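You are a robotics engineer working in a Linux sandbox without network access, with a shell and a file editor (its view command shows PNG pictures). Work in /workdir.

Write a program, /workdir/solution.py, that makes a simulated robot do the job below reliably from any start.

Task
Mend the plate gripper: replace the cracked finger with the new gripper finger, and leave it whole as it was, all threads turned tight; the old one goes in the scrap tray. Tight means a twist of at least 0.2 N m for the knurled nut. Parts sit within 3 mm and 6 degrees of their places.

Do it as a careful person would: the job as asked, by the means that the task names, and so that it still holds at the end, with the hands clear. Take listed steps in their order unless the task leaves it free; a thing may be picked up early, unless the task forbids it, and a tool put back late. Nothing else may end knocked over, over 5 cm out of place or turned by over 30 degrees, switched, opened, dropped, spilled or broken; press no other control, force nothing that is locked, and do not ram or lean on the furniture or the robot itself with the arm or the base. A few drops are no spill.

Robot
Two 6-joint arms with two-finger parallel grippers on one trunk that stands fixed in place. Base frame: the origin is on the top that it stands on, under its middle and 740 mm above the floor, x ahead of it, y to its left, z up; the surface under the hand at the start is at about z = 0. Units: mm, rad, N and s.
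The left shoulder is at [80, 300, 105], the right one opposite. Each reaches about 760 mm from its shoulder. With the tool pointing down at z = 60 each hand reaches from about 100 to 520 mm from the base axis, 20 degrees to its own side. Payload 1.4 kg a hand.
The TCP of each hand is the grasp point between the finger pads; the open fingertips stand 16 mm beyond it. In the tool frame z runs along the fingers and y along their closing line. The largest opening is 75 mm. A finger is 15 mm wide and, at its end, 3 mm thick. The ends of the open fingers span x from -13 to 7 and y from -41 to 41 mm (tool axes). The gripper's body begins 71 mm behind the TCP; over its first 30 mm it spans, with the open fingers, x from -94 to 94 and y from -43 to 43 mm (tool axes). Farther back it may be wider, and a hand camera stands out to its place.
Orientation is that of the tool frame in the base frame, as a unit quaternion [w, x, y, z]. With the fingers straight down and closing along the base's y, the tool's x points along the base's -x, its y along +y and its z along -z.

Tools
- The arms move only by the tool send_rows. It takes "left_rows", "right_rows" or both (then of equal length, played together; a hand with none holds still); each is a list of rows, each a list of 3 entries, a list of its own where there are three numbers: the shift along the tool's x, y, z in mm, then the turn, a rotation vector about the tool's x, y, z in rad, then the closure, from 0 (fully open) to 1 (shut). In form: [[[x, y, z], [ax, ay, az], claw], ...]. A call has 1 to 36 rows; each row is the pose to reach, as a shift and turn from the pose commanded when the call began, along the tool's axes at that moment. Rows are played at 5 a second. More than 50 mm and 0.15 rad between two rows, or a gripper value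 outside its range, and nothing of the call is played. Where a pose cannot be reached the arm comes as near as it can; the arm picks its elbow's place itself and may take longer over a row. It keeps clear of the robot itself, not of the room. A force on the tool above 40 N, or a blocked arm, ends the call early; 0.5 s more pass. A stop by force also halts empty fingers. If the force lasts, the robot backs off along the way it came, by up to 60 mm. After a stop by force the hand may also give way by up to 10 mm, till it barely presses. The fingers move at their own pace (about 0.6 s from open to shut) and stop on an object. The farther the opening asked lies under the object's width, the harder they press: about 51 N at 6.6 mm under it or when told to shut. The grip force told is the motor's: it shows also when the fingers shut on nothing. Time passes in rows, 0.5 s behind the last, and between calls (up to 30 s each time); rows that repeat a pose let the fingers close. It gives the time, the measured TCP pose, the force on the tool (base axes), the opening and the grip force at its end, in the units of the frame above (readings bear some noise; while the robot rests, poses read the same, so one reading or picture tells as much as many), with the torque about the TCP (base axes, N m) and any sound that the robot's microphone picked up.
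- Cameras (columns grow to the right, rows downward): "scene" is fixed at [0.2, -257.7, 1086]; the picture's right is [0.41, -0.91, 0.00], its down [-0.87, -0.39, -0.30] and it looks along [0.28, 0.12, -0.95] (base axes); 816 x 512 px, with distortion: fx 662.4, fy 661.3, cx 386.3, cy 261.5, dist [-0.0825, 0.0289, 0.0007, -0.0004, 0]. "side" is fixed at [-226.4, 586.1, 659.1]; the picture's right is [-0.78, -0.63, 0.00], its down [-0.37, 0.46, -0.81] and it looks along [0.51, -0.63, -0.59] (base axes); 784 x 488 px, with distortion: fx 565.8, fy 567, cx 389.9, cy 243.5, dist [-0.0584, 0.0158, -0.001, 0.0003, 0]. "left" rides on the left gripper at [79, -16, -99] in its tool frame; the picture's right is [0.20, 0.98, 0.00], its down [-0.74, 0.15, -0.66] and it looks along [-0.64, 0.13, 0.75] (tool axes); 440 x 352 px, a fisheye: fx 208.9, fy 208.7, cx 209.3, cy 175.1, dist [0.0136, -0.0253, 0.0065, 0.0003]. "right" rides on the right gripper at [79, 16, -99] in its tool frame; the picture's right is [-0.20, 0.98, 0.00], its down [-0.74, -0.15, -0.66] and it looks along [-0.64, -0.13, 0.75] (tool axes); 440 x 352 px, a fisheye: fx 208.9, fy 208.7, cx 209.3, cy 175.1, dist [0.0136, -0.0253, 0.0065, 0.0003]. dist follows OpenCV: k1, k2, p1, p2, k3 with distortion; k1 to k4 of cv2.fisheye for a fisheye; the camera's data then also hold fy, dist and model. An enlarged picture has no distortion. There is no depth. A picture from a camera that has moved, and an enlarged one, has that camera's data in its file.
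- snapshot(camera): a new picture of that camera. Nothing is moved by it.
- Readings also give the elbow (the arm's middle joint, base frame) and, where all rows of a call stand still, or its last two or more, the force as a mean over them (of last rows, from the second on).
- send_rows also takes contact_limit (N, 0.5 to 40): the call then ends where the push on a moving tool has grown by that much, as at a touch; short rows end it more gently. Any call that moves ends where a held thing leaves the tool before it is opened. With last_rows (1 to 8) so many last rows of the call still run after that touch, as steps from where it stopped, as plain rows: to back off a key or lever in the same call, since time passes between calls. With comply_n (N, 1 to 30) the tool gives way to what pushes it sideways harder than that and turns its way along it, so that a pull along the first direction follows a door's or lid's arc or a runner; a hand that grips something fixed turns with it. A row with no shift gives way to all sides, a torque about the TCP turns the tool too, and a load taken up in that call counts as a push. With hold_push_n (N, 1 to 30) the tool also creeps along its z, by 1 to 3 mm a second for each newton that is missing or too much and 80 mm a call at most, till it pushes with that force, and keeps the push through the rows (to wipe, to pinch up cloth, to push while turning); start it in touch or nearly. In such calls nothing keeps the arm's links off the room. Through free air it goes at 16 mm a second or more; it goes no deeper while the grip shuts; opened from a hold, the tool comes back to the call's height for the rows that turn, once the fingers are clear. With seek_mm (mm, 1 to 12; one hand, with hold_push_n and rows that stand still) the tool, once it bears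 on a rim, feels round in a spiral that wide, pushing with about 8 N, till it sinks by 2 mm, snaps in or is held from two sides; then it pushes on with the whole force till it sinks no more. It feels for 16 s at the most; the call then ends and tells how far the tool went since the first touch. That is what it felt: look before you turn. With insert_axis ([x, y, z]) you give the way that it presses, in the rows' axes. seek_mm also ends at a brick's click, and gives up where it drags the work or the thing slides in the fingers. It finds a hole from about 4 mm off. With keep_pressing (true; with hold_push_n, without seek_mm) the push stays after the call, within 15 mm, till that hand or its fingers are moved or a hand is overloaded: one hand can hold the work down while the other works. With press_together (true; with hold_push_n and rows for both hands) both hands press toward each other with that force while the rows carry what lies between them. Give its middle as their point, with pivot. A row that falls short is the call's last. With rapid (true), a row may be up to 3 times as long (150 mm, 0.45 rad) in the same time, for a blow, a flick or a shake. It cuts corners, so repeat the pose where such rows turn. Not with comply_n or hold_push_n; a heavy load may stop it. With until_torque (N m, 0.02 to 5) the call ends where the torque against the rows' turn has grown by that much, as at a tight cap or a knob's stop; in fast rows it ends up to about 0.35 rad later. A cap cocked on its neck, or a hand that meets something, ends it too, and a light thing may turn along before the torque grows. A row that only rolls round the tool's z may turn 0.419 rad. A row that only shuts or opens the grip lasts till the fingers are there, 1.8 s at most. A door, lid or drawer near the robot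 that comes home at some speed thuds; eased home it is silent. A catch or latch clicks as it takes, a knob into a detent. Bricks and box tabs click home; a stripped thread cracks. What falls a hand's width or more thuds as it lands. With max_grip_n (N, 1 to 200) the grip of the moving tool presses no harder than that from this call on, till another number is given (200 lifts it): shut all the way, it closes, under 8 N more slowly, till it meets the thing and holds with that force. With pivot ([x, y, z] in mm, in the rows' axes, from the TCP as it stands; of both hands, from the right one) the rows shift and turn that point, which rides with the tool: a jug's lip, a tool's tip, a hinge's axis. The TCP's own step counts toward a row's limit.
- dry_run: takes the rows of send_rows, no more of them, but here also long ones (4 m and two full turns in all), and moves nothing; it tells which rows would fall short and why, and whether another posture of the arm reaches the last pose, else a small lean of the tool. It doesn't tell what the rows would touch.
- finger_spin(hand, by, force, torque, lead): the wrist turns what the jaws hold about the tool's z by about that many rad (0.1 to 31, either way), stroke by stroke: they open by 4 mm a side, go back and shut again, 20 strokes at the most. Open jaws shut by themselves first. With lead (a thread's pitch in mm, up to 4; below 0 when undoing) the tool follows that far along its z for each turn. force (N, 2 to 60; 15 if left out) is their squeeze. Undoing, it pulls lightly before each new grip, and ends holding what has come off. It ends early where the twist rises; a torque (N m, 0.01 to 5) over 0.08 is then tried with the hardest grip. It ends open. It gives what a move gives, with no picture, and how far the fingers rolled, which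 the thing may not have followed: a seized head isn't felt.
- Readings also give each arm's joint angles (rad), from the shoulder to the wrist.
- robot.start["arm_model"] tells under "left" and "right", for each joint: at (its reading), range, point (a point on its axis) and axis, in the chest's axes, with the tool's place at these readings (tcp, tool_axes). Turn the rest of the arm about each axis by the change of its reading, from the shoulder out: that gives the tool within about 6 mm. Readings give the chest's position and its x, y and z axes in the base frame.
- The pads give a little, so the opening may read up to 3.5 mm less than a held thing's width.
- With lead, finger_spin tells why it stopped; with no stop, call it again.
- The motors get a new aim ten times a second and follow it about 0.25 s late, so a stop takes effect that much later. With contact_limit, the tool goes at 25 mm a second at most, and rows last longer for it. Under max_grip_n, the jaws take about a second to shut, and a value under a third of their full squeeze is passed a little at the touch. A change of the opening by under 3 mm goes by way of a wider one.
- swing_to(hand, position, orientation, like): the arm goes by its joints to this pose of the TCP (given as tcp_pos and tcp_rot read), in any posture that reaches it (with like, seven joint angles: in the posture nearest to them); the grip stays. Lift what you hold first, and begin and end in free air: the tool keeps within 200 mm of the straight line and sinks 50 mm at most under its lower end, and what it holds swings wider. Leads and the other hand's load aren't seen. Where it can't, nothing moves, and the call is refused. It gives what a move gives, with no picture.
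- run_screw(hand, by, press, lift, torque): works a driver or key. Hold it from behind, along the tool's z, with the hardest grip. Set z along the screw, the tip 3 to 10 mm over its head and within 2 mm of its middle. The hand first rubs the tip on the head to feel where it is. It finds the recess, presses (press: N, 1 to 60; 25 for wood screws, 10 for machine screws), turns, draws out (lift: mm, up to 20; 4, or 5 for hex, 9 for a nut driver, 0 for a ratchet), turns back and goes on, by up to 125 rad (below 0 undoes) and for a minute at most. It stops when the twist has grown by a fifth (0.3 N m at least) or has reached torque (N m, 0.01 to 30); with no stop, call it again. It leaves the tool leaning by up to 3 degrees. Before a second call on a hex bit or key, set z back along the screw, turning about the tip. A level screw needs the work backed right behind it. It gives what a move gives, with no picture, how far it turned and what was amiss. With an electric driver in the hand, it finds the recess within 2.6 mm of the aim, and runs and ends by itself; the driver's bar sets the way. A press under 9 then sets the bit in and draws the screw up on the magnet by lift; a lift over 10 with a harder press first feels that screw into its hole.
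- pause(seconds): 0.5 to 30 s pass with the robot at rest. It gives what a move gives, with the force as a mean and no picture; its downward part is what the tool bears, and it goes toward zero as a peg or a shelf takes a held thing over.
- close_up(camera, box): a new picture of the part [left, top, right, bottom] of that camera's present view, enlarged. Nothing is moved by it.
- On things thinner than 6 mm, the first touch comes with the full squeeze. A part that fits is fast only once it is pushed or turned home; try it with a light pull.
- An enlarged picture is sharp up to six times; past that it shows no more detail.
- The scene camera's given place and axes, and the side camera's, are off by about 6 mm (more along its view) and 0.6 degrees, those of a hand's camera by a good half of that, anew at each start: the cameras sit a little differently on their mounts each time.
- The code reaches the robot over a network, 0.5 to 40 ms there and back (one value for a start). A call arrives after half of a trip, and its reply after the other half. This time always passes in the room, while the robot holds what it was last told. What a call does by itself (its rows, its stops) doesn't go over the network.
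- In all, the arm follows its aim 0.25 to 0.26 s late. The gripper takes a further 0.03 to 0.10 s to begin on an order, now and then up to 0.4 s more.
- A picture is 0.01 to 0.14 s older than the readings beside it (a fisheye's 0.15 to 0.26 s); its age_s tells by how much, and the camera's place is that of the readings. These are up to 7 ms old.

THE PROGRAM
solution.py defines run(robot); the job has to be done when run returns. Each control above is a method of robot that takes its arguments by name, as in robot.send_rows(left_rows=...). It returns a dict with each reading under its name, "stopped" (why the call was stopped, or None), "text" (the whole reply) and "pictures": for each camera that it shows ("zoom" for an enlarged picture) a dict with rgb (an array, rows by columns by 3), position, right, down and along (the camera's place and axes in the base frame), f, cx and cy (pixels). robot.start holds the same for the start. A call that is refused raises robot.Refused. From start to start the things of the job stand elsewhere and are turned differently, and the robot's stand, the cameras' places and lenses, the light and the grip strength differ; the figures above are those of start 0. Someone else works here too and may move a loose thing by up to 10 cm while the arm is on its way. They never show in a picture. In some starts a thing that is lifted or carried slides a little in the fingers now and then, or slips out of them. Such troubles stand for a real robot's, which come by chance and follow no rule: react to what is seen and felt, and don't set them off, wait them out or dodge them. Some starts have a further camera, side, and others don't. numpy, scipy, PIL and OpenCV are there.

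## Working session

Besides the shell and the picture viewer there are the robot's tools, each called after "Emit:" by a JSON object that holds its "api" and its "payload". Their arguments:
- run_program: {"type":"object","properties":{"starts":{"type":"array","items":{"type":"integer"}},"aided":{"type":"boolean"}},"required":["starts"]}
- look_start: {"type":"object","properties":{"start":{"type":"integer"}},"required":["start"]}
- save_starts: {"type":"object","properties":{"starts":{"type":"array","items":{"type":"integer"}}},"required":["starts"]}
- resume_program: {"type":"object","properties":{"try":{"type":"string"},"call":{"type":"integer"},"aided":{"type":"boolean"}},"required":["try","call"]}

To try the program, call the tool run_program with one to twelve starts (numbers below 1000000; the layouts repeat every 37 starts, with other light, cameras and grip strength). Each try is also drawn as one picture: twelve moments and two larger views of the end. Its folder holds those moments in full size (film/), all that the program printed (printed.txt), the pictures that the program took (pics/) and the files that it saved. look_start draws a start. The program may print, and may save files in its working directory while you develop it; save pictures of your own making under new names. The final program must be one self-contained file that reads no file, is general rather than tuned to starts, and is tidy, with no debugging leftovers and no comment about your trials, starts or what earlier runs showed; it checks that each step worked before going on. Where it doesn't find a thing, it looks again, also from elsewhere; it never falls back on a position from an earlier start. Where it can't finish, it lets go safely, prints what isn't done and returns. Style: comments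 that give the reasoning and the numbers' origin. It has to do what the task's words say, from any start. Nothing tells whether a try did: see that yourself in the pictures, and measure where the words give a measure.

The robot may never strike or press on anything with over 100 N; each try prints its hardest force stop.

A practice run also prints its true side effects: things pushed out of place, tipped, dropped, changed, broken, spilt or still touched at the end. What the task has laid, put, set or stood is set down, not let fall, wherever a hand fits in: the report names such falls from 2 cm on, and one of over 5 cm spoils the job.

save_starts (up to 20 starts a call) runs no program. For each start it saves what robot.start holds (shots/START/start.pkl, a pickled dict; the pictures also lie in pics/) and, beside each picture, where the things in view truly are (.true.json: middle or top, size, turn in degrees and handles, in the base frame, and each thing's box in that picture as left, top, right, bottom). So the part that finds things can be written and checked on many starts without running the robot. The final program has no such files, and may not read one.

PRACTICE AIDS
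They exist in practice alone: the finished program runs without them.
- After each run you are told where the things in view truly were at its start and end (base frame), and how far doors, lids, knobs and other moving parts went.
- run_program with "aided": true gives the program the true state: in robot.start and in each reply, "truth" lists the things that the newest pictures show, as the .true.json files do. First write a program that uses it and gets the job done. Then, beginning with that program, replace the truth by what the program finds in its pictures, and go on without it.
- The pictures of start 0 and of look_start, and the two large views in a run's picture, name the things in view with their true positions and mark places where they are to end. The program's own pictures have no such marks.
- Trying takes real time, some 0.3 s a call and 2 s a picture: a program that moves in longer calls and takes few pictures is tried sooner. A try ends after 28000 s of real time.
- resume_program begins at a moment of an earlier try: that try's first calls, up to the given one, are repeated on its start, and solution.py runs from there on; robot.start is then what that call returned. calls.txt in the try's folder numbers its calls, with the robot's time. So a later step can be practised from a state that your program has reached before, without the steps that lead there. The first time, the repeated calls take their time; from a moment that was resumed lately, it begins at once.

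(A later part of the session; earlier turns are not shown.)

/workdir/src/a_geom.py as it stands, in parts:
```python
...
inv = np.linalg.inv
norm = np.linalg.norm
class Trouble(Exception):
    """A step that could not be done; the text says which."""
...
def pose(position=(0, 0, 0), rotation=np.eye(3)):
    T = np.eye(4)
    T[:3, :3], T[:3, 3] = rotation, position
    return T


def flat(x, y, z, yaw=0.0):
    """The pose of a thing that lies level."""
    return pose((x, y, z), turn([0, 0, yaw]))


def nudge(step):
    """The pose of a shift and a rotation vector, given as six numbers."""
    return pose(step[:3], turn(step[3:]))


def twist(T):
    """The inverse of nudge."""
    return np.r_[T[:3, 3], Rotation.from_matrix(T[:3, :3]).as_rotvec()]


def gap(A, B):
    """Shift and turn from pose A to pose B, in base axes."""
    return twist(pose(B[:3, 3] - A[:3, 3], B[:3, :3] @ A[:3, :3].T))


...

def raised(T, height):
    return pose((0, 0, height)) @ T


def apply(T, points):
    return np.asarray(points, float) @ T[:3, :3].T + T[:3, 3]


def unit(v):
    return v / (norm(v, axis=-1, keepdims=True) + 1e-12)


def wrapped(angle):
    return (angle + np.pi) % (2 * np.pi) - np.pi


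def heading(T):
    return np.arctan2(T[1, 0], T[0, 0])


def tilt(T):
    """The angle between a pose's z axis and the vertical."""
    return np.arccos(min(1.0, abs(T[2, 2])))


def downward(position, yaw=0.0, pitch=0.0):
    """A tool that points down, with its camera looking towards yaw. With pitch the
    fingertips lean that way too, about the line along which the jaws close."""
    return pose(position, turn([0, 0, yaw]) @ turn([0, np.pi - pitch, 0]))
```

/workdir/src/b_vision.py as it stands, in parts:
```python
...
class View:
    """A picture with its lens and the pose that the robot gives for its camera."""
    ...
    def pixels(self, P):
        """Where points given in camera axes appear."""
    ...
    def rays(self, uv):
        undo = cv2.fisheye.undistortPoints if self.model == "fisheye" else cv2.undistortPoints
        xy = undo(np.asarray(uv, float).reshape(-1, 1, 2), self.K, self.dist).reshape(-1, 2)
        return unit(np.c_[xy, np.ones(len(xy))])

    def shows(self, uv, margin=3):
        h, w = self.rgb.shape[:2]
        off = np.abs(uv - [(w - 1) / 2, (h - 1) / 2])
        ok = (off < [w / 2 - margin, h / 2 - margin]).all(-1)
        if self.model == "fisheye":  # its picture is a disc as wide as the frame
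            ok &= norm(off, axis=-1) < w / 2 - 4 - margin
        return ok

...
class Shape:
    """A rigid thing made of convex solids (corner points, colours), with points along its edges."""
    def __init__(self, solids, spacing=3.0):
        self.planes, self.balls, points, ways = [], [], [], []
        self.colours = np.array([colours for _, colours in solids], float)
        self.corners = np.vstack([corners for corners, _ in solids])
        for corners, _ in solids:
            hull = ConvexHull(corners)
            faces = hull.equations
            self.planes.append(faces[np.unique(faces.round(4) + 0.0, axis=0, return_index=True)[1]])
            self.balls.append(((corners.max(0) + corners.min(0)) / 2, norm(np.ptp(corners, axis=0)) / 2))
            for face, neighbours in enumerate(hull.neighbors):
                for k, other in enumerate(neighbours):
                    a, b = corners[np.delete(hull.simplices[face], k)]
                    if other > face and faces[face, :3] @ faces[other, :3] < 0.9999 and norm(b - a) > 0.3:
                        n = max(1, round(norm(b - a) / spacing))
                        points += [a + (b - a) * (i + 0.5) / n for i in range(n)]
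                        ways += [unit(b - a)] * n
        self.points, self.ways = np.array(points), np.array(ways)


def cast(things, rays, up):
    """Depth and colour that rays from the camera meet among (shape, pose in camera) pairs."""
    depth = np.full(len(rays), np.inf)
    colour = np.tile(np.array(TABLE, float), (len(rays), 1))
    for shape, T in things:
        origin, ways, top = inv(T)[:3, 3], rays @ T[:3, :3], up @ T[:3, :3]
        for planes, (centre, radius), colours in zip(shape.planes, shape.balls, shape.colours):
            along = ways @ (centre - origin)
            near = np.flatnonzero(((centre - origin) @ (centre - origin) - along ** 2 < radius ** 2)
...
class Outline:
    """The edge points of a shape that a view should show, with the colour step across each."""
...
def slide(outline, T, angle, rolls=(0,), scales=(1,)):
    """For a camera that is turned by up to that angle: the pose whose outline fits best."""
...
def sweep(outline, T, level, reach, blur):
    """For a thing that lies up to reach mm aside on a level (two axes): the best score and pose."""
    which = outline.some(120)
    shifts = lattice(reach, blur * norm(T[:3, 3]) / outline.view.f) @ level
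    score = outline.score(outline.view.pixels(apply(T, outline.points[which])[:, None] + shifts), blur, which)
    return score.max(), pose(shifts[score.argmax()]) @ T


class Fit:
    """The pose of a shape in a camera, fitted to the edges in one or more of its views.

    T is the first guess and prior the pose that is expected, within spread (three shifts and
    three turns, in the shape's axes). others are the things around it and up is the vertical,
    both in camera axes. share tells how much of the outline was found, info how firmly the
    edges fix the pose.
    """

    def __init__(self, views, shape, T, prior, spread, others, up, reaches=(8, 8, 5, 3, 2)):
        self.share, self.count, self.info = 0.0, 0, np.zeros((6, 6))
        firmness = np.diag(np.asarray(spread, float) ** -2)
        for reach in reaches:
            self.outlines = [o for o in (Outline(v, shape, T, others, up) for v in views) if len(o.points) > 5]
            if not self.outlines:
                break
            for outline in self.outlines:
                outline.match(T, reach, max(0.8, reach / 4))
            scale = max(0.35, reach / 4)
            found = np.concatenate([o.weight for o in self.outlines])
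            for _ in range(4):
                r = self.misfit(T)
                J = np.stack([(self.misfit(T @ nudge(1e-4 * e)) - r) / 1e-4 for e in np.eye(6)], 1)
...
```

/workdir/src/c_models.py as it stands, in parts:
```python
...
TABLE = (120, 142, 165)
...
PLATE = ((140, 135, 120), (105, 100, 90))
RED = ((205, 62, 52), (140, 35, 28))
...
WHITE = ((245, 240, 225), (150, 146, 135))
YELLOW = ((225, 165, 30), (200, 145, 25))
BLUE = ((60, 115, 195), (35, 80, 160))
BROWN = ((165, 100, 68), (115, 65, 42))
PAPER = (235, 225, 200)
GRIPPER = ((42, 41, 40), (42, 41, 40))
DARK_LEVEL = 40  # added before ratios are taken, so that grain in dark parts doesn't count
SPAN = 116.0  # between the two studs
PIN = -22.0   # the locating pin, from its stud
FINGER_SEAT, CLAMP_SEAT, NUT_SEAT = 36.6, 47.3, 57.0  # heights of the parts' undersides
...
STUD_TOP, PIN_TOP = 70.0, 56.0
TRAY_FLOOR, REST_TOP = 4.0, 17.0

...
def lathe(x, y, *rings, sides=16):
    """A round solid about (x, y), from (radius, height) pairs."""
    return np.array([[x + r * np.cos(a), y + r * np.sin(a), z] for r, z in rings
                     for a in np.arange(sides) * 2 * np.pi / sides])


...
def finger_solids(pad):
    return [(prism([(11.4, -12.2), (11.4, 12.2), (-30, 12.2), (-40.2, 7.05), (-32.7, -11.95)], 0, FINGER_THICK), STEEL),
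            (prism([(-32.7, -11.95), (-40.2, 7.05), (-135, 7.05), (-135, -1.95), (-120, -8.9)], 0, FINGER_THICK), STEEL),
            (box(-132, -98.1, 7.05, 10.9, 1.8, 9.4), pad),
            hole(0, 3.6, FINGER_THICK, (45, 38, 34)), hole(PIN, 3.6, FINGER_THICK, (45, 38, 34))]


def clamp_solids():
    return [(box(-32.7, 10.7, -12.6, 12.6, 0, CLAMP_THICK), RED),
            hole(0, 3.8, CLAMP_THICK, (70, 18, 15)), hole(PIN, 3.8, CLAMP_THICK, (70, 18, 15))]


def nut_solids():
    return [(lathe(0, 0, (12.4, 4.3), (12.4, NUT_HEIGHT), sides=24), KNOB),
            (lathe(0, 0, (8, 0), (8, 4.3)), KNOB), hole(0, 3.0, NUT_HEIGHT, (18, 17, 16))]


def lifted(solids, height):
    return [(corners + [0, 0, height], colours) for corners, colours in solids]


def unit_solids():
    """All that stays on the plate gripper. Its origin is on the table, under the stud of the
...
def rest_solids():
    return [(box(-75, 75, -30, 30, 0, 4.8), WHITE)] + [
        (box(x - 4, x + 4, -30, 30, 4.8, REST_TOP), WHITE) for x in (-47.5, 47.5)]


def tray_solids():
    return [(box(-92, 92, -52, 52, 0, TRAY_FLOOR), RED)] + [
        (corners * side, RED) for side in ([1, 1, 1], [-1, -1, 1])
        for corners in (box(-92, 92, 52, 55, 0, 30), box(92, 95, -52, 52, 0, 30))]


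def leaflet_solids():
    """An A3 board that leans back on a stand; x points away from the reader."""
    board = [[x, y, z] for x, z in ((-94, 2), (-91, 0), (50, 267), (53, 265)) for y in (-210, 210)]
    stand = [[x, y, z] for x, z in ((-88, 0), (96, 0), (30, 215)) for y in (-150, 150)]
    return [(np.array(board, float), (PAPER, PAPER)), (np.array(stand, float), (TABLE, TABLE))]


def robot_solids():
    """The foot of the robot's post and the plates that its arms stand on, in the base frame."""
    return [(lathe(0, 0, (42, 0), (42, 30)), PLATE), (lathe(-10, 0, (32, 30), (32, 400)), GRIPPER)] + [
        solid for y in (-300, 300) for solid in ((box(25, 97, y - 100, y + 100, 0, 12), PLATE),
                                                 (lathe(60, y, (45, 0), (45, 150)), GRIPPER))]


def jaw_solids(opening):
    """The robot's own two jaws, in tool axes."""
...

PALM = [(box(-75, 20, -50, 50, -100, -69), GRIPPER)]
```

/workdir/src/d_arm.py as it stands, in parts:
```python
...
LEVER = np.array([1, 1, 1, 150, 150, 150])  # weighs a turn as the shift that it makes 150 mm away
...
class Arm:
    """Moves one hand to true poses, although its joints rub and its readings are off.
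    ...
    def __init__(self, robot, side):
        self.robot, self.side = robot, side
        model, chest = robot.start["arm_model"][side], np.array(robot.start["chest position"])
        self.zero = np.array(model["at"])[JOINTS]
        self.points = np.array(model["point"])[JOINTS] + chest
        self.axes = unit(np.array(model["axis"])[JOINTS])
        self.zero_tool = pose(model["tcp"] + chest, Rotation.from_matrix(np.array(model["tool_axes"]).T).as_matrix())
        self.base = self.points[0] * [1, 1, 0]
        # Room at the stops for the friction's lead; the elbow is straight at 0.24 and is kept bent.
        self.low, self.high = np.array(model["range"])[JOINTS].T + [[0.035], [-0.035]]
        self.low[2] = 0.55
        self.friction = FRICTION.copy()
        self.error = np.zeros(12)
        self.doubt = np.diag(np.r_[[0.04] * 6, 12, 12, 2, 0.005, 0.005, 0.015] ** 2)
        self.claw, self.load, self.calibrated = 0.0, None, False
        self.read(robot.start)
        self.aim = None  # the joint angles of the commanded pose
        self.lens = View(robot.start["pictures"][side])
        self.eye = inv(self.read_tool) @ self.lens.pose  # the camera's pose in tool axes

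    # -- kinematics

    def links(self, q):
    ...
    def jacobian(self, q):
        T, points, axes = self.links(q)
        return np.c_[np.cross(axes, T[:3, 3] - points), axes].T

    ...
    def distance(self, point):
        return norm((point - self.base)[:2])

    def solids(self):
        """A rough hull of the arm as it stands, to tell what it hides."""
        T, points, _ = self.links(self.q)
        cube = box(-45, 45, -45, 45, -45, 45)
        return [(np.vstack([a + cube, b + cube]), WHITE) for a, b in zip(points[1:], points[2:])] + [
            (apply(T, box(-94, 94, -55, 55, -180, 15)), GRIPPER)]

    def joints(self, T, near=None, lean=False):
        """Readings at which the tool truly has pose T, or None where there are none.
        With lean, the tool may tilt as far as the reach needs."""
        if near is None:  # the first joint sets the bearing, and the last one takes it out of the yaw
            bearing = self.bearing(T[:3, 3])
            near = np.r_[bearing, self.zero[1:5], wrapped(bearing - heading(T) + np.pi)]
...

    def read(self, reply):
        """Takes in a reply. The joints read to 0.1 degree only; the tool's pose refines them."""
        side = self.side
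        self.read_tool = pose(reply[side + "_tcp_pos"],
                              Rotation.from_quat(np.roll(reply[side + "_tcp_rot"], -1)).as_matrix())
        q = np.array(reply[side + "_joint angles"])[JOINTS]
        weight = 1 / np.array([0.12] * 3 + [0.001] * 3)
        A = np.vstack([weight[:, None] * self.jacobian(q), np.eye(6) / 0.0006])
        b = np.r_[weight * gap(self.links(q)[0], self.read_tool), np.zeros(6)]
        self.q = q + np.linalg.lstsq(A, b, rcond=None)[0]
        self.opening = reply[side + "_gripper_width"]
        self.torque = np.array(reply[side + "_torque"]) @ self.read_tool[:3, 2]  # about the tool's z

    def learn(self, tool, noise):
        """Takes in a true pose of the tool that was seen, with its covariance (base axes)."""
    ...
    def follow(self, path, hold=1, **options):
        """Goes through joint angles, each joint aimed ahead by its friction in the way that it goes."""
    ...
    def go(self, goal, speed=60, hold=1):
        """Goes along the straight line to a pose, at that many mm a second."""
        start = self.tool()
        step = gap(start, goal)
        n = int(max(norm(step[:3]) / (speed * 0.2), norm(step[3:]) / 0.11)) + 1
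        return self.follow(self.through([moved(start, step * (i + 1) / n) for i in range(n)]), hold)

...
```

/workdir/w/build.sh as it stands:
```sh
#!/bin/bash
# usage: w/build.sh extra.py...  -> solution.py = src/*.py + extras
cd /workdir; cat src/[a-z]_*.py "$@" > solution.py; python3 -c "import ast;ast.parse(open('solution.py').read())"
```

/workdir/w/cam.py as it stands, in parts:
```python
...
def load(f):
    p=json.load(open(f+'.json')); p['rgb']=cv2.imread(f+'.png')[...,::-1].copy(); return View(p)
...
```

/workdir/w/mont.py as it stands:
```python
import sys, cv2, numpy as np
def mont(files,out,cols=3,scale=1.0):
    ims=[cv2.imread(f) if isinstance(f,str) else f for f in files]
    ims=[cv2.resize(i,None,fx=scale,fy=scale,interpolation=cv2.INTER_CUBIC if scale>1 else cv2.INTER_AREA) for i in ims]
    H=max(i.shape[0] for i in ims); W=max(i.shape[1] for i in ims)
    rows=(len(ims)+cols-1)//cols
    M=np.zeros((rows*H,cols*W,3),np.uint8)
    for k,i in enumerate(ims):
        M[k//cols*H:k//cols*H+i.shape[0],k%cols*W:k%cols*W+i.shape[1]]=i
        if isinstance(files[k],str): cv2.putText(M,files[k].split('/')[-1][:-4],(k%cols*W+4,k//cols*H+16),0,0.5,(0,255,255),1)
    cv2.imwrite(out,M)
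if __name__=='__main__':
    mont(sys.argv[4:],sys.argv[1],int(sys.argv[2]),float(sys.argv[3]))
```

```bash
cd /workdir && python3 - <<'E'
import re
p='src/a_geom.py'; s=open(p).read()
s=s.replace('''def raised(T, height):''','''def adjoint(T):
    """Turns a small motion in a pose's own axes into one in the outer axes, about their origin."""
    A = np.kron(np.eye(2), T[:3, :3])
    A[:3, 3:] = np.cross(T[:3, 3], T[:3, :3].T).T
    return A


def raised(T, height):''')
open(p,'w').write(s)

p='src/b_vision.py'; s=open(p).read()
s=s.replace('''        self.points, self.ways = np.array(points), np.array(ways)
''','''        self.points, self.ways = np.array(points), np.array(ways)
        self.middle = (self.corners.max(0) + self.corners.min(0)) / 2

    def room(self, points, far=60.0):
        """How near the nearest of some points comes, up to far; a little too near at corners."""
        for planes, (centre, radius) in zip(self.planes, self.balls):
            near = points[((points - centre) ** 2).sum(1) < max(radius + far, 0) ** 2]
            if len(near):
                far = min(far, (near @ planes[:, :3].T + planes[:, 3]).max(1).min())
        return far
''')
s=s.replace('''    T is the first guess and prior the pose that is expected, within spread (three shifts and
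    three turns, in the shape's axes). others are the things around it and up is the vertical,
    both in camera axes. share tells how much of the outline was found, info how firmly the
    edges fix the pose.
    """

    def __init__(self, views, shape, T, prior, spread, others, up, reaches=(8, 8, 5, 3, 2)):
        self.share, self.count, self.info = 0.0, 0, np.zeros((6, 6))
        firmness = np.diag(np.asarray(spread, float) ** -2)
        for reach in reaches:
''','''    T is the first guess and prior the pose that is expected, within spread (three shifts and
    three turns, in the axes of frame). others are the things around it and up is the vertical.
    All are in camera axes. share tells how much of the outline was found, info how firmly the
    edges fix the pose.
    """

    def __init__(self, views, shape, T, prior, spread, frame, others, up):
        self.share, self.count, self.info = 0.0, 0, np.zeros((6, 6))
        scaled = adjoint(inv(frame) @ prior) / np.array(spread)[:, None]
        firmness = scaled.T @ scaled
        for reach in (8, 8, 5, 3, 2):
''')
s+='''

def best_fit(view, shape, guesses, frame, reach, spread, others, up, blur=2.0):
    """Tries each guess up to reach mm aside along the x and y of frame, and fits the best few."""
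    outlines = [(Outline(view, shape, T, others, up), T) for T in guesses]
    trials = [sweep(outline, T, frame[:3, :2].T, reach, blur) for outline, T in outlines if len(outline.points) > 15]
    trials.sort(key=lambda trial: -trial[0])
    fits = [Fit([view], shape, T, T, spread, frame, others, up) for _, T in trials[:4]]
    return max(fits, key=lambda fit: fit.count * fit.share, default=None)
'''
open(p,'w').write(s)

p='src/c_models.py'; s=open(p).read()
s=s.replace('''PALM = [(box(-75, 20, -50, 50, -100, -69), GRIPPER)]
''','''PALM = [(box(-75, 20, -50, 50, -100, -69), GRIPPER)]


def body_solids(eye):
    """The gripper's body as the task gives it, and its camera, at eye, on a stalk."""
    camera = np.vstack([box(-17, 17, -17, 17, -17, 17) + eye, [[0, 0, -190]]])
    return [(box(-94, 22, -50, 50, -190, -71), GRIPPER), (camera, GRIPPER)]
''')
s=s.replace('''    """The foot of the robot's post and the plates that its arms stand on, in the base frame."""
    return [(lathe(0, 0, (42, 0), (42, 30)), PLATE), (lathe(-10, 0, (32, 30), (32, 400)), GRIPPER)] + [''','''    """The foot of the robot's post and the plates that its arms stand on, in the base frame."""
    return [(lathe(0, 0, (42, 0), (42, 30)), PLATE), (lathe(0, 0, (25, 30), (25, 300)), GRIPPER)] + [''')
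open(p,'w').write(s)

p='src/d_arm.py'; s=open(p).read()
s=s.replace('''        self.eye = inv(self.read_tool) @ self.lens.pose  # the camera's pose in tool axes
''','''        self.eye = inv(self.read_tool) @ self.lens.pose  # the camera's pose in tool axes
        self.body = Shape(body_solids(self.eye[:3, 3]), 12).points
        self.jaw = Shape(jaw_solids(0)[:2], 5).points
''')
s=s.replace('''        return [(np.vstack([a + cube, b + cube]), WHITE) for a, b in zip(points[1:], points[2:])] + [
            (apply(T, box(-94, 94, -55, 55, -180, 15)), GRIPPER)]
''','''        return [(np.vstack([a + cube, b + cube]), WHITE) for a, b in zip(points[1:], points[2:])] + [
            (apply(T, corners), colours) for corners, colours in body_solids(self.eye[:3, 3]) + jaw_solids(self.opening)]

    def hull(self, opening):
        """Points on the edges of the hand, in tool axes."""
        jaw = self.jaw + [0, opening / 2, 0]
        return np.vstack([jaw, jaw * [1, -1, 1], self.body])
''')
open(p,'w').write(s)
E
cat > src/e_eyes.py <<'E'


# ---------------------------------------------------------------- looking

def spots(view, camera, colour, size):
    """The pixels round which a patch of that colour, about size mm wide, is likeliest.
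    Light and glare change how far a colour lies from the table's, but hardly in which direction."""
    def tone(rgb):
        logs = np.log(np.asarray(rgb, np.float32) + DARK_LEVEL)
        return logs - 0.75 * logs.mean(-1, keepdims=True)  # brightness counts less than hue

    uv = view.pixels(apply(inv(camera), TABLE_GRID))
    columns, rows = uv[view.shows(uv)].astype(int).T
    way = tone(colour) - tone(TABLE)
    seen = (tone(view.rgb) - tone(np.median(view.rgb[rows, columns], axis=0))) / norm(way)
    along = seen @ unit(way)
    like = np.maximum(np.minimum(along, 1) - norm(seen - along[..., None] * unit(way), axis=-1), 0)
    return peaks(like, size * view.f / camera[2, 3])


def peaks(picture, size):
    soft = cv2.GaussianBlur(picture, (0, 0), max(0.8, size / 3))
    width = 2 * int(max(size / 2, 4)) + 1
    rows, columns = np.nonzero((soft >= cv2.dilate(soft, np.ones((width, width)))) & (soft > 0.03))
    return np.c_[columns, rows][np.argsort(-soft[rows, columns])]


def on_level(view, camera, uv, height):
    """Where the ray of a pixel meets a level plane; camera is the camera's true pose."""
    ray = camera[:3, :3] @ view.rays(uv)[0]
    return camera[:3, 3] + ray * (height - camera[2, 3]) / min(ray[2], -1e-3)


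# The part of the table that the arms can work on.
TABLE_GRID = np.array([[x, y, 0] for x in range(80, 561, 20) for y in range(-480, 481, 20)], float)


class Thing:
    """A shape with its pose in the base frame, or in the tool's while a hand holds it.
    margin is the room to leave for what is not known of its place."""

    def __init__(self, name, solids, spacing, margin=0.0):
        self.name, self.shape, self.margin = name, Shape(solids, spacing), margin
        self.T, self.holder = None, None

    def where(self):
        return self.T if self.holder is None else self.holder.tool() @ self.T

    def centre(self):
        return apply(self.where(), self.shape.middle)


class Part(Thing):
    """A thing that sits at height seat on the stud. grips are the tool's poses on it, best
    first, and width is what the jaws then hold."""

    def __init__(self, name, solids, seat, width, grips):
        super().__init__(name, solids, 2.0)
        self.seat, self.width, self.grips = seat, width, grips
        self.opening = width + 18


def side_grips(x, y, heights):
    """Across a flat part, from either end; a leaning tool reaches farther out."""
    return [downward((x, y, z), yaw, pitch) for pitch in (0, 0.25, -0.25, 0.5) for z in heights for yaw in (0, np.pi)]


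class Bench:
    """What is known of the things on the table, and the ways of finding out more."""

    def __init__(self, robot):
        self.robot = robot
        self.arms = [Arm(robot, "right"), Arm(robot, "left")]
        self.unit = Thing("plate gripper", unit_solids(), 3.0)
        self.rest = Thing("spares rest", rest_solids(), 3.0, 1)
        self.tray = Thing("scrap tray", tray_solids(), 4.0, 2)
        self.leaflet = Thing("leaflet", leaflet_solids(), 12.0, 12)
        self.fixtures = Thing("robot", robot_solids(), 50.0, 15)
        self.fixtures.T = np.eye(4)
        # The jaws' tips are 14 mm beyond the TCP: they stay 4.5 mm above the nut's underside and 2 mm
        # above the clamp's. A finger pivots in the jaws unless it is held at its centre of mass;
        # it is held deep in them where there is room below it.
        self.nut = Part("knurled nut", nut_solids(), NUT_SEAT, 25,
                        [downward((0, 0, NUT_GRIP), yaw) for yaw in np.arange(12) * np.pi / 6])
        self.clamp = Part("clamp", clamp_solids(), CLAMP_SEAT, 25, side_grips(PIN / 2, 0, [16.2]))
        self.old, self.new = [Part(name, finger_solids(pad), FINGER_SEAT, 18, side_grips(-57.5, -2, [8.4, 16.2]))
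                              for name, pad in (("cracked finger", BROWN), ("new finger", BLUE))]
        self.things = [self.unit, self.rest, self.tray, self.leaflet, self.fixtures,
                       self.nut, self.clamp, self.old, self.new]
        self.scene = View(robot.start["pictures"]["scene"])
        self.overhead = self.scene.pose  # the scene camera's true pose

    def seat(self, part):
        return self.unit.T @ flat(0, 0, part.seat)

    def seated(self, part, slack=1.5):
        """Is it on its stud and its pin, and down? The nut is round, so its yaw doesn't count."""
        off = twist(inv(self.seat(part)) @ part.where())
        return norm(off[:3]) < slack and (tilt(part.where()) if part is self.nut else norm(off[3:])) < 0.04 * slack

    def around(self, camera, subject, arm=None):
        """What may hide the subject or lie behind it, in the axes of an arm's camera or the scene's."""
        back = inv(camera)
        others = [(t.shape, back @ t.where()) for t in self.things if t is not subject and t.T is not None]
        if arm:
            return others + [(Shape(jaw_solids(arm.opening) + PALM, 500), inv(arm.eye))]
        return others + [(Shape(a.solids(), 500), back) for a in self.arms]

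    def picture(self, camera):
        return View(self.robot.snapshot(camera=camera)["pictures"][camera])

    def enlarged(self, points, arm=None):
        """An enlarged picture of some points, given in the axes of an arm's camera or the scene's."""
        lens = arm.lens if arm else self.scene
        size, uv = np.array(lens.rgb.shape[1::-1]), lens.pixels(points)
        low = np.clip(uv.min(0) - 20, 0, size - 70)
        box = np.r_[low, np.clip(uv.max(0) + 20, low + 70, size)].astype(int).tolist()
        return View(self.robot.close_up(camera=arm.side if arm else "scene", box=box)["pictures"]["zoom"])

    # -- with the scene camera

    def hunt(self, thing, shape, point, stances, reach):
        """The best fit of a shape within reach mm of a point, at any yaw. A stance is its pose about that point."""
        back = inv(self.overhead)
        radius = norm(apply(stances[0], shape.corners)[:, :2], axis=1).max()
        view = self.enlarged(apply(back, point + lathe(0, 0, (radius + reach / 2, 0))))
        blur = 3.0
        n = int(np.pi * radius * view.f / (1.5 * blur * norm(apply(back, point)))) + 1
        guesses = [back @ flat(*point, 2 * np.pi * k / n) @ stance for stance in stances for k in range(n)]
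        # The camera's given place is off by about 8 mm and 0.01 rad until the plate gripper has been seen.
        spread = [20, 20, 8, 0.01, 0.01, 0.2] if thing is self.unit else [20, 20, 2, 0.01, 0.01, 0.2]
        return best_fit(view, shape, guesses, back @ pose(point), reach, spread,
                        self.around(self.overhead, thing), self.overhead[2, :3], blur)

    def search(self, thing, colour, size, mark, reach, shape=None):
        """Finds a thing that stands on the table by a patch of colour, size mm wide, at its point mark."""
        view = self.picture("scene")
        others, best, tried = self.around(self.overhead, thing), None, 0
        for uv in spots(view, self.overhead, colour, size):
            point = on_level(view, self.overhead, uv, mark[2])
            hidden = np.isfinite(cast(others, view.rays(uv), self.overhead[2, :3])[0][0])
            if hidden or norm((TABLE_GRID - point)[:, :2], axis=1).min() > 150:
                continue
            fit, tried = self.hunt(thing, shape or thing.shape, point, [pose(-np.array(mark))], reach), tried + 1
            if fit and fit.share > 0.5 and fit.count > 50 and (best is None or fit.share > best.share):
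                best = fit
            if tried == 5 or best and best.share > 0.6:
                break
        if best:
            T = self.overhead @ best.T
            thing.T = flat(*T[:2, 3], 0, heading(T))
            if thing is self.unit:
                self.overhead = thing.T @ inv(best.T)
        return best is not None

    def find_unit(self):
        whole = unit_solids() + [solid for part, solids in ((self.old, finger_solids(BROWN)), (self.clamp, clamp_solids()),
                                                            (self.nut, nut_solids())) for solid in lifted(solids, part.seat)]
        return self.search(self.unit, YELLOW[0], 80, (72, SPAN / 2, 62), 30, Shape(whole, 10))

    def find_leaflet(self):
        return self.search(self.leaflet, PAPER, 250, (-20, 0, 135), 150)

    def find_tray(self):
        return self.search(self.tray, RED[0], 110, (0, 0, 15), 40)

    def find_spare(self):
        if self.search(self.rest, WHITE[0], 60, (0, 0, 5), 45):
            fit = self.hunt(self.new, self.new.shape, self.rest.T[:3, 3] + [0, 0, REST_TOP],
                            [flat(-self.new.shape.middle[0], 0, 0)], 10)
            if fit and fit.share > 0.4:
                self.new.T = self.overhead @ fit.T
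                return True
        return False

    # -- with a hand's camera

    def calibrate_eye(self, arm):
        """Finds the hand camera's place on its mount from the outline of the open jaws."""
        given = inv(arm.eye)
        view = self.enlarged(apply(given, [[0, -45, -25], [0, 45, -25], [-30, 0, 0], [30, 0, 20]]), arm)
        jaws, palm = Shape(jaw_solids(75), 2), [(Shape(PALM, 500), given)]
        guess = slide(Outline(view, jaws, given, palm, -given[:3, 2]), given, 0.06)
        fit = Fit([view], jaws, guess, given, [3.5] * 3 + [0.006] * 3, np.eye(4), palm, -given[:3, 2])
        if fit.share > 0.5:
            arm.eye = inv(fit.T)
        return fit.share > 0.5

    def locate(self, arm):
        """Corrects the arm's pose by the plate gripper, which is screwed down and level."""
        camera = arm.camera()
        prior = inv(camera) @ self.unit.T
        others, up = self.around(camera, self.unit, arm), prior[:3, 2]
        if len(Outline(arm.lens, self.unit.shape, prior, others, up).points) < 200:
            return False
        view = self.picture(arm.side)
        outline = Outline(view, self.unit.shape, prior, others, up)
        # An arm's readings are up to 6 degrees off at first, and under 2 once it has seen the unit.
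        searches = [(0.04,)] * arm.calibrated + [(0.16, (-0.08, 0, 0.08), (0.93, 1, 1.07))]
        for search in searches:
            fit = Fit([view], self.unit.shape, slide(outline, prior, *search), prior,
                      [20] * 3 + [0.1] * 3, prior, others, up)
            if fit.share > 0.55:
                tool = self.unit.T @ inv(fit.T) @ inv(arm.eye)
                G = adjoint(pose(-tool[:3, 3]) @ self.unit.T)
                arm.learn(tool, G @ inv(fit.info + np.eye(6) * 1e-3) @ G.T + np.diag([0.1] * 3 + [0.001] * 3) ** 2)
                return True
        return False

    def measure(self, arm, thing, reach=12, turns=3):
        """Fits a thing to the hand's picture, near where it is thought to lie or to be held."""
        camera = arm.camera()
        T = inv(camera) @ thing.where()
        if thing.holder:  # it can slide along the pads and pivot between them
            frame, spread = inv(arm.eye) @ nudge([0, 0, 0, np.pi / 2, 0, 0]), [5, 5, 1.5, 0.04, 0.04, 0.15]
        else:
            frame, spread = inv(camera) @ pose(thing.centre()), [8, 8, 3, 0.02, 0.02, 0.15]
        step = 3 / norm(np.ptp(thing.shape.corners, axis=0) / 2)  # moves its ends by 3 mm
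        guesses = [frame @ flat(0, 0, 0, k * step) @ inv(frame) @ T for k in range(-turns, turns + 1)]
        view = self.enlarged(apply(T, thing.shape.corners), arm)
        fit = best_fit(view, thing.shape, guesses, frame, reach, spread, self.around(camera, thing, arm), camera[2, :3], 3.0)
        if fit is None or fit.share < 0.45:
            return False
        thing.T = (arm.eye if thing.holder else camera) @ fit.T
        return True
E
sed -i 's/^TRAY_FLOOR, REST_TOP = 4.0, 17.0/TRAY_FLOOR, REST_TOP = 4.0, 17.0\nNUT_GRIP = 18.5/' src/c_models.py
cat > src/f_plan.py <<'E'


# ---------------------------------------------------------------- getting about

HOVER = 30  # a hand looks from this far above its work: the jaws' tips then clear a part by 10 mm or more
# What a plan leaves unused of each joint's range, for corrections by the camera (rad).
SPARE_RANGE = np.array([0.05, 0.05, 0.1, 0.02, 0.05, 0.15])


class Planner(Bench):
    """Chooses grips, places and routes that keep the hand clear of everything."""

    def room(self, points, besides=None):
        """How far some points keep from the things that stand about, the table left aside."""
        return min(t.shape.room(apply(inv(t.T), points)) - t.margin for t in self.things
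                   if t.T is not None and t.holder is None and t is not besides)

    def clear(self, arm, tool, opening, part):
        """Can the hand be there, on that part, with its joints and its jaws free?"""
        outward = unit((tool[:3, 3] - arm.base)[:2]) @ tool[:2, 2]
        # A quick test first: upright, the tool reaches 450 mm from the arm's base; leaning, 350 mm a rad more.
        if (arm.distance(tool[:3, 3]) > 460 + 400 * outward
                or abs(wrapped(arm.bearing(tool[:3, 3]) - heading(tool) + np.pi)) > 2.2):
            return False
        q, points = arm.joints(tool), apply(tool, arm.hull(opening))
        return (q is not None and (np.minimum(q - arm.low, arm.high - q) > SPARE_RANGE).all()
                and min(points[:, 2].min(), self.room(points, part)) > 1)

    def serves(self, arm, part, grip, T):
        """Can that arm hold the part so at pose T, and lift it straight off the stud or the ground?"""
        on_stud = norm((T - self.seat(part))[:2, 3]) < 3 and T[2, 3] > part.seat - 3
        lift = STUD_TOP + 5 - T[2, 3] if on_stud else 15
        return all(self.clear(arm, raised(T @ grip, height), part.opening, part) for height in (0, lift))

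    def free_places(self, part, near, yaws):
        """Poses on the bare table with 35 mm all round for the jaws, nearest first."""
        for point in TABLE_GRID[np.argsort(norm(TABLE_GRID - near, axis=1))]:
            if self.room(point[None] + [0, 0, 3], part) > 45:
                for yaw in yaws:
                    T = flat(*point, yaw) @ flat(*-part.shape.middle[:2], 0)
                    if self.room(apply(T, part.shape.points), part) > 35:
                        yield T

    def options(self, part):
        """All ways of holding a part: the best grips first, each with the nearer arm first."""
        arms = sorted(self.arms, key=lambda arm: arm.distance(self.unit.T[:3, 3]))
        return [(arm, grip) for grip in part.grips for arm in arms]

    def plan(self, part, goals, float_by):
        """An arm, a grip and the pose to take the part to: a goal, or else a place on the table from
        which another grip or the other arm gets it there. The jaws may let go float_by above a goal."""
        def reaching(options, T, height=0):
            return (option for option in options if self.serves(option[0], part, option[1], raised(T, height)))

        givers = list(reaching(self.options(part), part.T))
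        if not givers:
            raise Trouble("no hand gets at the %s" % part.name)
        for giver in givers:
            for goal in goals:
                if any(reaching([giver], goal, float_by)):
                    return giver + (goal, True)
        takers = [option for option in self.options(part) if any(any(reaching([option], goal, float_by)) for goal in goals)]
        between = (part.centre() + apply(goals[0], part.shape.middle)) / 2
        yaws = heading(part.T) + np.array([0, 1, -1, 2, -2, 3, -3, 4, -4, 5, -5, 6]) * np.pi / 6
        for place in self.free_places(part, between, yaws) if takers else ():
            giver = next(reaching(givers, place, FLOAT), None)
            if giver and any(reaching(takers, place)):
                return giver + (place, False)
        raise Trouble("no way was found to carry the %s" % part.name)

    def route(self, arm, goal):
        """Joint angles of the lowest free way to a pose: up, across and down, and where
        something tall is in the way, round it with the arm drawn in."""
        points = arm.hull(arm.opening)
        if arm.load:
            points = np.vstack([points, apply(arm.load.T, arm.load.shape.points[::3])])
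        # Friction lets a moving hand stray by some 8 mm, and an arm that has not seen the unit is 15 mm off.
        need = 14 if arm.calibrated else 28

        def drawn_in(T):
            return pose(-unit((T[:3, 3] - arm.base) * [1, 1, 0]) * max(arm.distance(T[:3, 3]) - 220, 0)) @ T

        def free(q):
            placed = apply(arm.tool(q), points)
            return min(placed[:, 2].min(), self.room(placed)) > need

        start, last = arm.tool(), arm.joints(goal)
        last = arm.joints(goal, lean=True) if last is None else last
        for detour in (False, True) if last is not None else ():
            for height in np.arange(min(start[2, 3], goal[2, 3]), 190, 10):
                ends = [raised(T, max(height - T[2, 3], 0)) for T in (start, goal)]
                poses = [ends[0]] + [drawn_in(T) for T in ends] * detour + [ends[1]]
                corners = [arm.joints(T, near, True) for T, near in zip(poses, [arm.q, arm.q, last, last][::1 if detour else 3])]
                if all(q is not None and free(q) for q in corners) and all(
                        free(q) for a, b in zip(corners, corners[1:]) for q in arm.between(a, b, 20)):
                    return corners + [last]
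        return None

    def travel(self, arm, goal):
        corners = self.route(arm, goal)
        if corners is None:
            raise Trouble("the %s hand has no free way" % arm.side)
        # The arm follows 0.25 s late: it is given a row more at each corner, so as not to cut it.
        path = [q for a, b in zip([arm.q] + corners, corners) for q in arm.between(a, b, 24 if arm.load else 36) + [b]]
        if arm.follow(path):
            raise Trouble("the %s arm was stopped on its way" % arm.side)

    def park(self, arm):
        """Swings an arm out to its own side, where it hides nothing and leaves the other one room."""
        for bearing in np.sign(arm.base[1]) * np.array([1.4, 1.0, 0.6]):
            goal = flat(*arm.base, bearing) @ downward((220, 0, 130))
            if norm(gap(arm.tool(), goal)[:3]) < 30:
                return
            if self.route(arm, goal):
                return self.travel(arm, goal)
        raise Trouble("the %s arm can't get out of the way" % arm.side)

    def use(self, arm):
        """Makes way for an arm. The first time, it finds out how its camera and its joints are off."""
        for other in self.arms:
            if other is not arm:
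                self.park(other)
        bearing = arm.bearing(self.unit.T[:3, 3])
        reach = np.clip(arm.distance(self.unit.T[:3, 3]) - 30, 220, 330)
        eye_known = arm.calibrated
        for aside, back in ((0, 0), (0.25, 30), (-0.25, 30), (0, 70)):
            if arm.calibrated:
                return
            eye_known = eye_known or self.calibrate_eye(arm)
            self.travel(arm, flat(*arm.base, bearing + aside) @ downward((reach - back, 0, 135), -2 * aside))
            arm.calibrated = eye_known and self.locate(arm)
        if not arm.calibrated:
            raise Trouble("the %s hand's camera doesn't find the plate gripper" % arm.side)

    def survey(self):
        """Finds everything with the scene camera, the arms first drawn in and then swung aside."""
        for arm in self.arms:
            arm.go(flat(*arm.base, arm.bearing(arm.tool()[:3, 3])) @ downward((220, 0, 135)), 150)
        self.find_unit()
        self.find_leaflet()
        for arm in self.arms:
            self.park(arm)
        if self.unit.T is None and not self.find_unit():
            raise Trouble("the plate gripper was not found")
        for part in (self.nut, self.clamp, self.old):
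            part.T = self.seat(part)
        if self.leaflet.T is None:
            self.find_leaflet()
        for find, thing in ((self.find_tray, self.tray), (self.find_spare, self.new)):
            if not (find() or find()):
                raise Trouble("the %s was not found" % thing.name)


FLOAT = 8  # a deep grip's tips touch the ground 6 mm before the part does
E
python3 - <<'E'
p='/workdir/src/d_arm.py'; s=open(p).read()
s=s.replace('''    def read(self, reply):''','''    def between(self, a, b, step):
        """Joint angles from a to b, in steps that move the hand by about that many mm."""
        n = int(norm(LEVER * (self.jacobian((a + b) / 2) @ (b - a))) / step) + 1
        return [a + (b - a) * (i + 1) / n for i in range(n)]

    def read(self, reply):''')
open(p,'w').write(s)
E
cat > w/devhook.py <<'E'

# ======== dev hooks (not part of the final program)
import pickle as _pk, time as _time, traceback as _tb, sys as _sys
np.set_printoptions(linewidth=200,suppress=True,precision=2)
_N=[0]; _LOG=[]; _QUIET=[False]; _TRUE={}; _B=[None]
def _overlay(fit,scale=1.5):
    ims=[];k=0
    for o in fit.outlines:
        im=cv2.resize(o.view.rgb[...,::-1],None,fx=scale,fy=scale,interpolation=cv2.INTER_CUBIC)
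        for p,g in zip(o.view.pixels(apply(fit.T,o.points)),fit.good[k:k+len(o.points)]):
            cv2.circle(im,tuple(np.round(((p+.5)*scale-.5)*16).astype(int)),14,(0,255,0) if g else (255,0,255),-1,cv2.LINE_AA,4)
        k+=len(o.points); ims.append(im)
    return ims[0]
def _show(fit,prior):
    _N[0]+=1
    if fit is None: print('   fit none'); return
    f=_sys._getframe(2); th=f.f_locals.get('thing'); d=twist(inv(prior)@fit.T) if prior is not None else np.zeros(6)
    print(f'   fit{_N[0]:03d} [{len(_LOG)-1}] {f.f_code.co_name} {th.name if th else ""} {fit.share:.2f}/{fit.count} d',d[:3].round(1),np.degrees(d[3:]).round(1))
    if fit.outlines and fit.count: cv2.imwrite(f'fit{_N[0]:03d}.jpg',_overlay(fit))
_fit0=Fit.__init__
def _fit(self,views,shape,T,prior,*a,**k):
    _fit0(self,views,shape,T,prior,*a,**k)
    if not _QUIET[0]: _show(self,prior)
Fit.__init__=_fit
_best0=best_fit
def best_fit(view,shape,guesses,*a,**k):
    _QUIET[0]=True
    try: fit=_best0(view,shape,guesses,*a,**k)
    finally: _QUIET[0]=False
    _show(fit,guesses[len(guesses)//2] if len(guesses)<16 else None); return fit
def last(): return _LOG[-1][2]
def tr(name):
    b=_B[0]; out=[]
    for t in _TRUE.get('all',[]):
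        if name in t['name'] and 'centre' in t: out.append((t['centre'],t['yaw'],t.get('tilt')))
    return out
def dump(b,name):
    rb=b.robot; b.robot=None
    for a in b.arms: a.robot=None
    st=dict(arms=[{k:v for k,v in a.__dict__.items() if k not in('lens','load')} for a in b.arms],things=[(t.T,None if t.holder is None else t.holder.side) for t in b.things],start=rb.start,overhead=b.overhead,
            extra={k:v for k,v in b.__dict__.items() if isinstance(v,(np.ndarray,float,int,tuple))})
    _pk.dump(st,open(name,'wb'))
    b.robot=rb
    for a in b.arms: a.robot=rb
    print('dumped',name,'at call',len(_LOG)-1+_B[1] if len(_B)>1 else len(_LOG)-1,'t',rb.clock)
def restore(robot,name,cls):
    d=_pk.load(open(name,'rb')); robot.start=d['start']; b=cls(robot); b.__dict__.update(d['extra'])
    for a,s in zip(b.arms,d['arms']): a.__dict__.update(s); a.robot=robot
    for t,(T,h) in zip(b.things,d['things']):
        t.T=T; t.holder=None if h is None else [a for a in b.arms if a.side==h][0]
        if h: t.holder.load=t
    return b
_init0=Bench.__init__
def _init(self,robot): _init0(self,robot); _B[0]=self
Bench.__init__=_init
class _Rec:
    def __init__(s,robot): s._r=robot; s.start=robot.start; s.Refused=robot.Refused; _LOG.append(('start',{},robot.start)); s.clock=0; _TRUE['all']=robot.start.get('truth',[])
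    def __getattr__(s,n):
        def call(**k):
            try: r=getattr(s._r,n)(**k)
            except s.Refused as e:
                print('   REFUSED',n,e); _LOG.append((n,k,('refused',str(e)))); raise
            _LOG.append((n,k,r)); s.clock=r.get('clock',s.clock)
            if r.get('truth'): _TRUE['all']=r['truth']
            if n not in('snapshot','close_up','dry_run'):
                extra=[l[:200] for l in r['text'].split('\n') if not l.startswith(('clock','left_','right_','chest','left joints','right joints'))]
                if extra or r['stopped']: print(f'   [{len(_LOG)-1} {n} t={s.clock}]',r['stopped'],extra)
            return r
        return call
_run0=run
def run(robot):
    t=_time.process_time()
    try: _run0(_Rec(robot))
    finally:
        print('calls',len(_LOG)-1,'cpu %.0f'%(_time.process_time()-t))
        _pk.dump([(n,k,({a:b for a,b in r.items() if a!='pictures' or n!='send_rows'} if isinstance(r,dict) else r)) for n,k,r in _LOG],open('log.pkl','wb'))
E
cat > w/y1.py <<'E'

def truths(L):
    d={}
    for x in L:
        if 'centre' not in x: continue
        T=flat(*x['centre'][:2],0,np.radians(x['yaw']+90)); n=x['name']
        if n=='gripper finger':
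            if x['centre'][2]>30: continue
            n='new finger'; T=T@flat(61.5,0,17)
        if n=='cracked finger': n='plate gripper'; T=T@flat(61,0,0)
        d[n]=T
    return d
def run(robot):
    b=Planner(robot); b.survey()
    d=truths(list(robot.start['truth'])+list(_TRUE['all'])); W=d['plate gripper']@inv(b.unit.T)
    print('t',robot.clock,'ERR',[(t.name[-4:],int(norm((e:=twist(inv(d[t.name])@(W if t is not b.unit else np.eye(4))@t.T))[:2])),int(np.degrees(e[5]))) if t.T is not None and t.name in d else None for t in (b.unit,b.leaflet,b.tray,b.rest,b.new)])
    dump(b,'survey.pkl')
E
w/build.sh w/y1.py w/devhook.py
```

```text
(no output)
```

Emit:
{"api": "run_program", "payload": {"starts": [0,33], "aided": true}}

```text
start 0: the program ran to its end; ended at 34 s after 15 calls; force stops 0; side effects: none; picture: runs/017_start0/film.png
truly, at the start (base frame, mm): gripper finger middle [257.0, 58.0, 42.0], turned 90.0 degrees; finger clamp middle [307.0, 58.0, 52.0], turned -90.0 degrees; gripper finger middle [261.0, -190.0, 23.0], turned -122.0 degrees; finger clamp middle [307.0, -58.0, 52.0], turned -90.0 degrees; knurled nut middle [318.0, 58.0, 65.0], turned -90.0 degrees; knurled nut middle [318.0, -58.0, 65.0], turned -90.0 degrees; cracked finger middle [257.0, -58.0, 42.0], turned -90.0 degrees; scrap top [319.0, 237.0, 4.0], turned -120.0 degrees; scrap tray middle [319.0, 237.0, 15.0], turned -120.0 degrees; leaflet middle [559.0, -326.0, 133.0], turned -80.0 degrees; spares rest middle [262.0, -191.0, 9.0], turned -122.0 degrees
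truly, at the end (base frame, mm): gripper finger middle [257.0, 58.0, 42.0], turned 90.0 degrees; finger clamp middle [307.0, 58.0, 52.0], turned -90.0 degrees; gripper finger middle [261.0, -190.0, 23.0], turned -122.0 degrees; finger clamp middle [307.0, -58.0, 52.0], turned -90.0 degrees; knurled nut middle [318.0, 58.0, 65.0], turned -90.0 degrees; knurled nut middle [318.0, -58.0, 65.0], turned -90.0 degrees; cracked finger middle [257.0, -58.0, 42.0], turned -90.0 degrees; scrap top [319.0, 237.0, 4.0], turned -120.0 degrees; scrap tray middle [319.0, 237.0, 15.0], turned -120.0 degrees; spares rest middle [262.0, -191.0, 9.0], turned -122.0 degrees
   fit001 [6] hunt plate gripper 0.84/455 d [0. 0. 0.] [0. 0. 0.]
   fit002 [8] hunt leaflet 0.98/107 d [0. 0. 0.] [0. 0. 0.]
   fit003 [12] hunt scrap tray 0.68/278 d [0. 0. 0.] [0. 0. 0.]
   fit004 [14] hunt spares rest 0.65/145 d [0. 0. 0.] [0. 0. 0.]
   fit005 [15] hunt new finger 0.70/224 d [0. 0. 0.] [0. 0. 0.]
t 24.6 ERR [('pper', 6, 0), ('flet', 1, 0), ('tray', 0, -179), ('rest', 1, -179), ('nger', 0, 0)]
dumped survey.pkl at call 15 t 24.6
calls 15 cpu 22

start 33: the program crashed; ended at 35 s after 18 calls; force stops 0; side effects: none; picture: runs/017_start33/film.png
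truly, at the start (base frame, mm): gripper finger middle [257.0, 58.0, 42.0], turned 90.0 degrees; finger clamp middle [307.0, 58.0, 52.0], turned -90.0 degrees; gripper finger middle [287.0, -182.0, 23.0], turned -105.0 degrees; finger clamp middle [307.0, -58.0, 52.0], turned -90.0 degrees; knurled nut middle [318.0, 58.0, 65.0], turned -90.0 degrees; knurled nut middle [318.0, -58.0, 65.0], turned -90.0 degrees; cracked finger middle [257.0, -58.0, 42.0], turned -90.0 degrees; scrap top [267.0, 235.0, 4.0], turned -71.0 degrees; leaflet middle [560.0, -338.0, 133.0], turned -71.0 degrees; scrap tray middle [267.0, 235.0, 15.0], turned -71.0 degrees; spares rest middle [288.0, -182.0, 9.0], turned -105.0 degrees
truly, at the end (base frame, mm): gripper finger middle [257.0, 58.0, 42.0], turned 90.0 degrees; finger clamp middle [307.0, 58.0, 52.0], turned -90.0 degrees; gripper finger middle [287.0, -182.0, 23.0], turned -105.0 degrees; finger clamp middle [307.0, -58.0, 52.0], turned -90.0 degrees; knurled nut middle [318.0, 58.0, 65.0], turned -90.0 degrees; knurled nut middle [318.0, -58.0, 65.0], turned -90.0 degrees; cracked finger middle [257.0, -58.0, 42.0], turned -90.0 degrees; scrap top [267.0, 235.0, 4.0], turned -71.0 degrees; scrap tray middle [267.0, 235.0, 15.0], turned -71.0 degrees; spares rest middle [288.0, -182.0, 9.0], turned -105.0 degrees
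   fit001 [6] hunt plate gripper 0.75/356 d [0. 0. 0.] [0. 0. 0.]
   fit002 [8] hunt leaflet 0.99/121 d [0. 0. 0.] [0. 0. 0.]
   fit003 [12] hunt scrap tray 0.69/239 d [0. 0. 0.] [0. 0. 0.]
   fit004 [14] hunt spares rest 0.71/130 d [0. 0. 0.] [0. 0. 0.]
   fit005 [15] hunt new finger 0.39/119 d [0. 0. 0.] [0. 0. 0.]
   fit006 [17] hunt spares rest 0.71/130 d [0. 0. 0.] [0. 0. 0.]
   fit007 [18] hunt new finger 0.39/117 d [0. 0. 0.] [0. 0. 0.]
calls 18 cpu 23
Traceback (most recent call last):
  File "solution.py", line 1179, in run
    try: _run0(_Rec(robot))
         ~~~~~^^^^^^^^^^^^^
  File "solution.py", line 1103, in run
    b=Planner(robot); b.survey()
                      ~~~~~~~~^^
  File "solution.py", line 1086, in survey
    raise Trouble("the %s was not found" % thing.name)
<run_path>.Trouble: the new finger was not found
```

```bash
cd /workdir && python3 w/mont.py /tmp/m.png 2 0.6 runs/017_start0/fit00[45].jpg runs/017_start33/fit00[45].jpg
```

```text
(no output)
```

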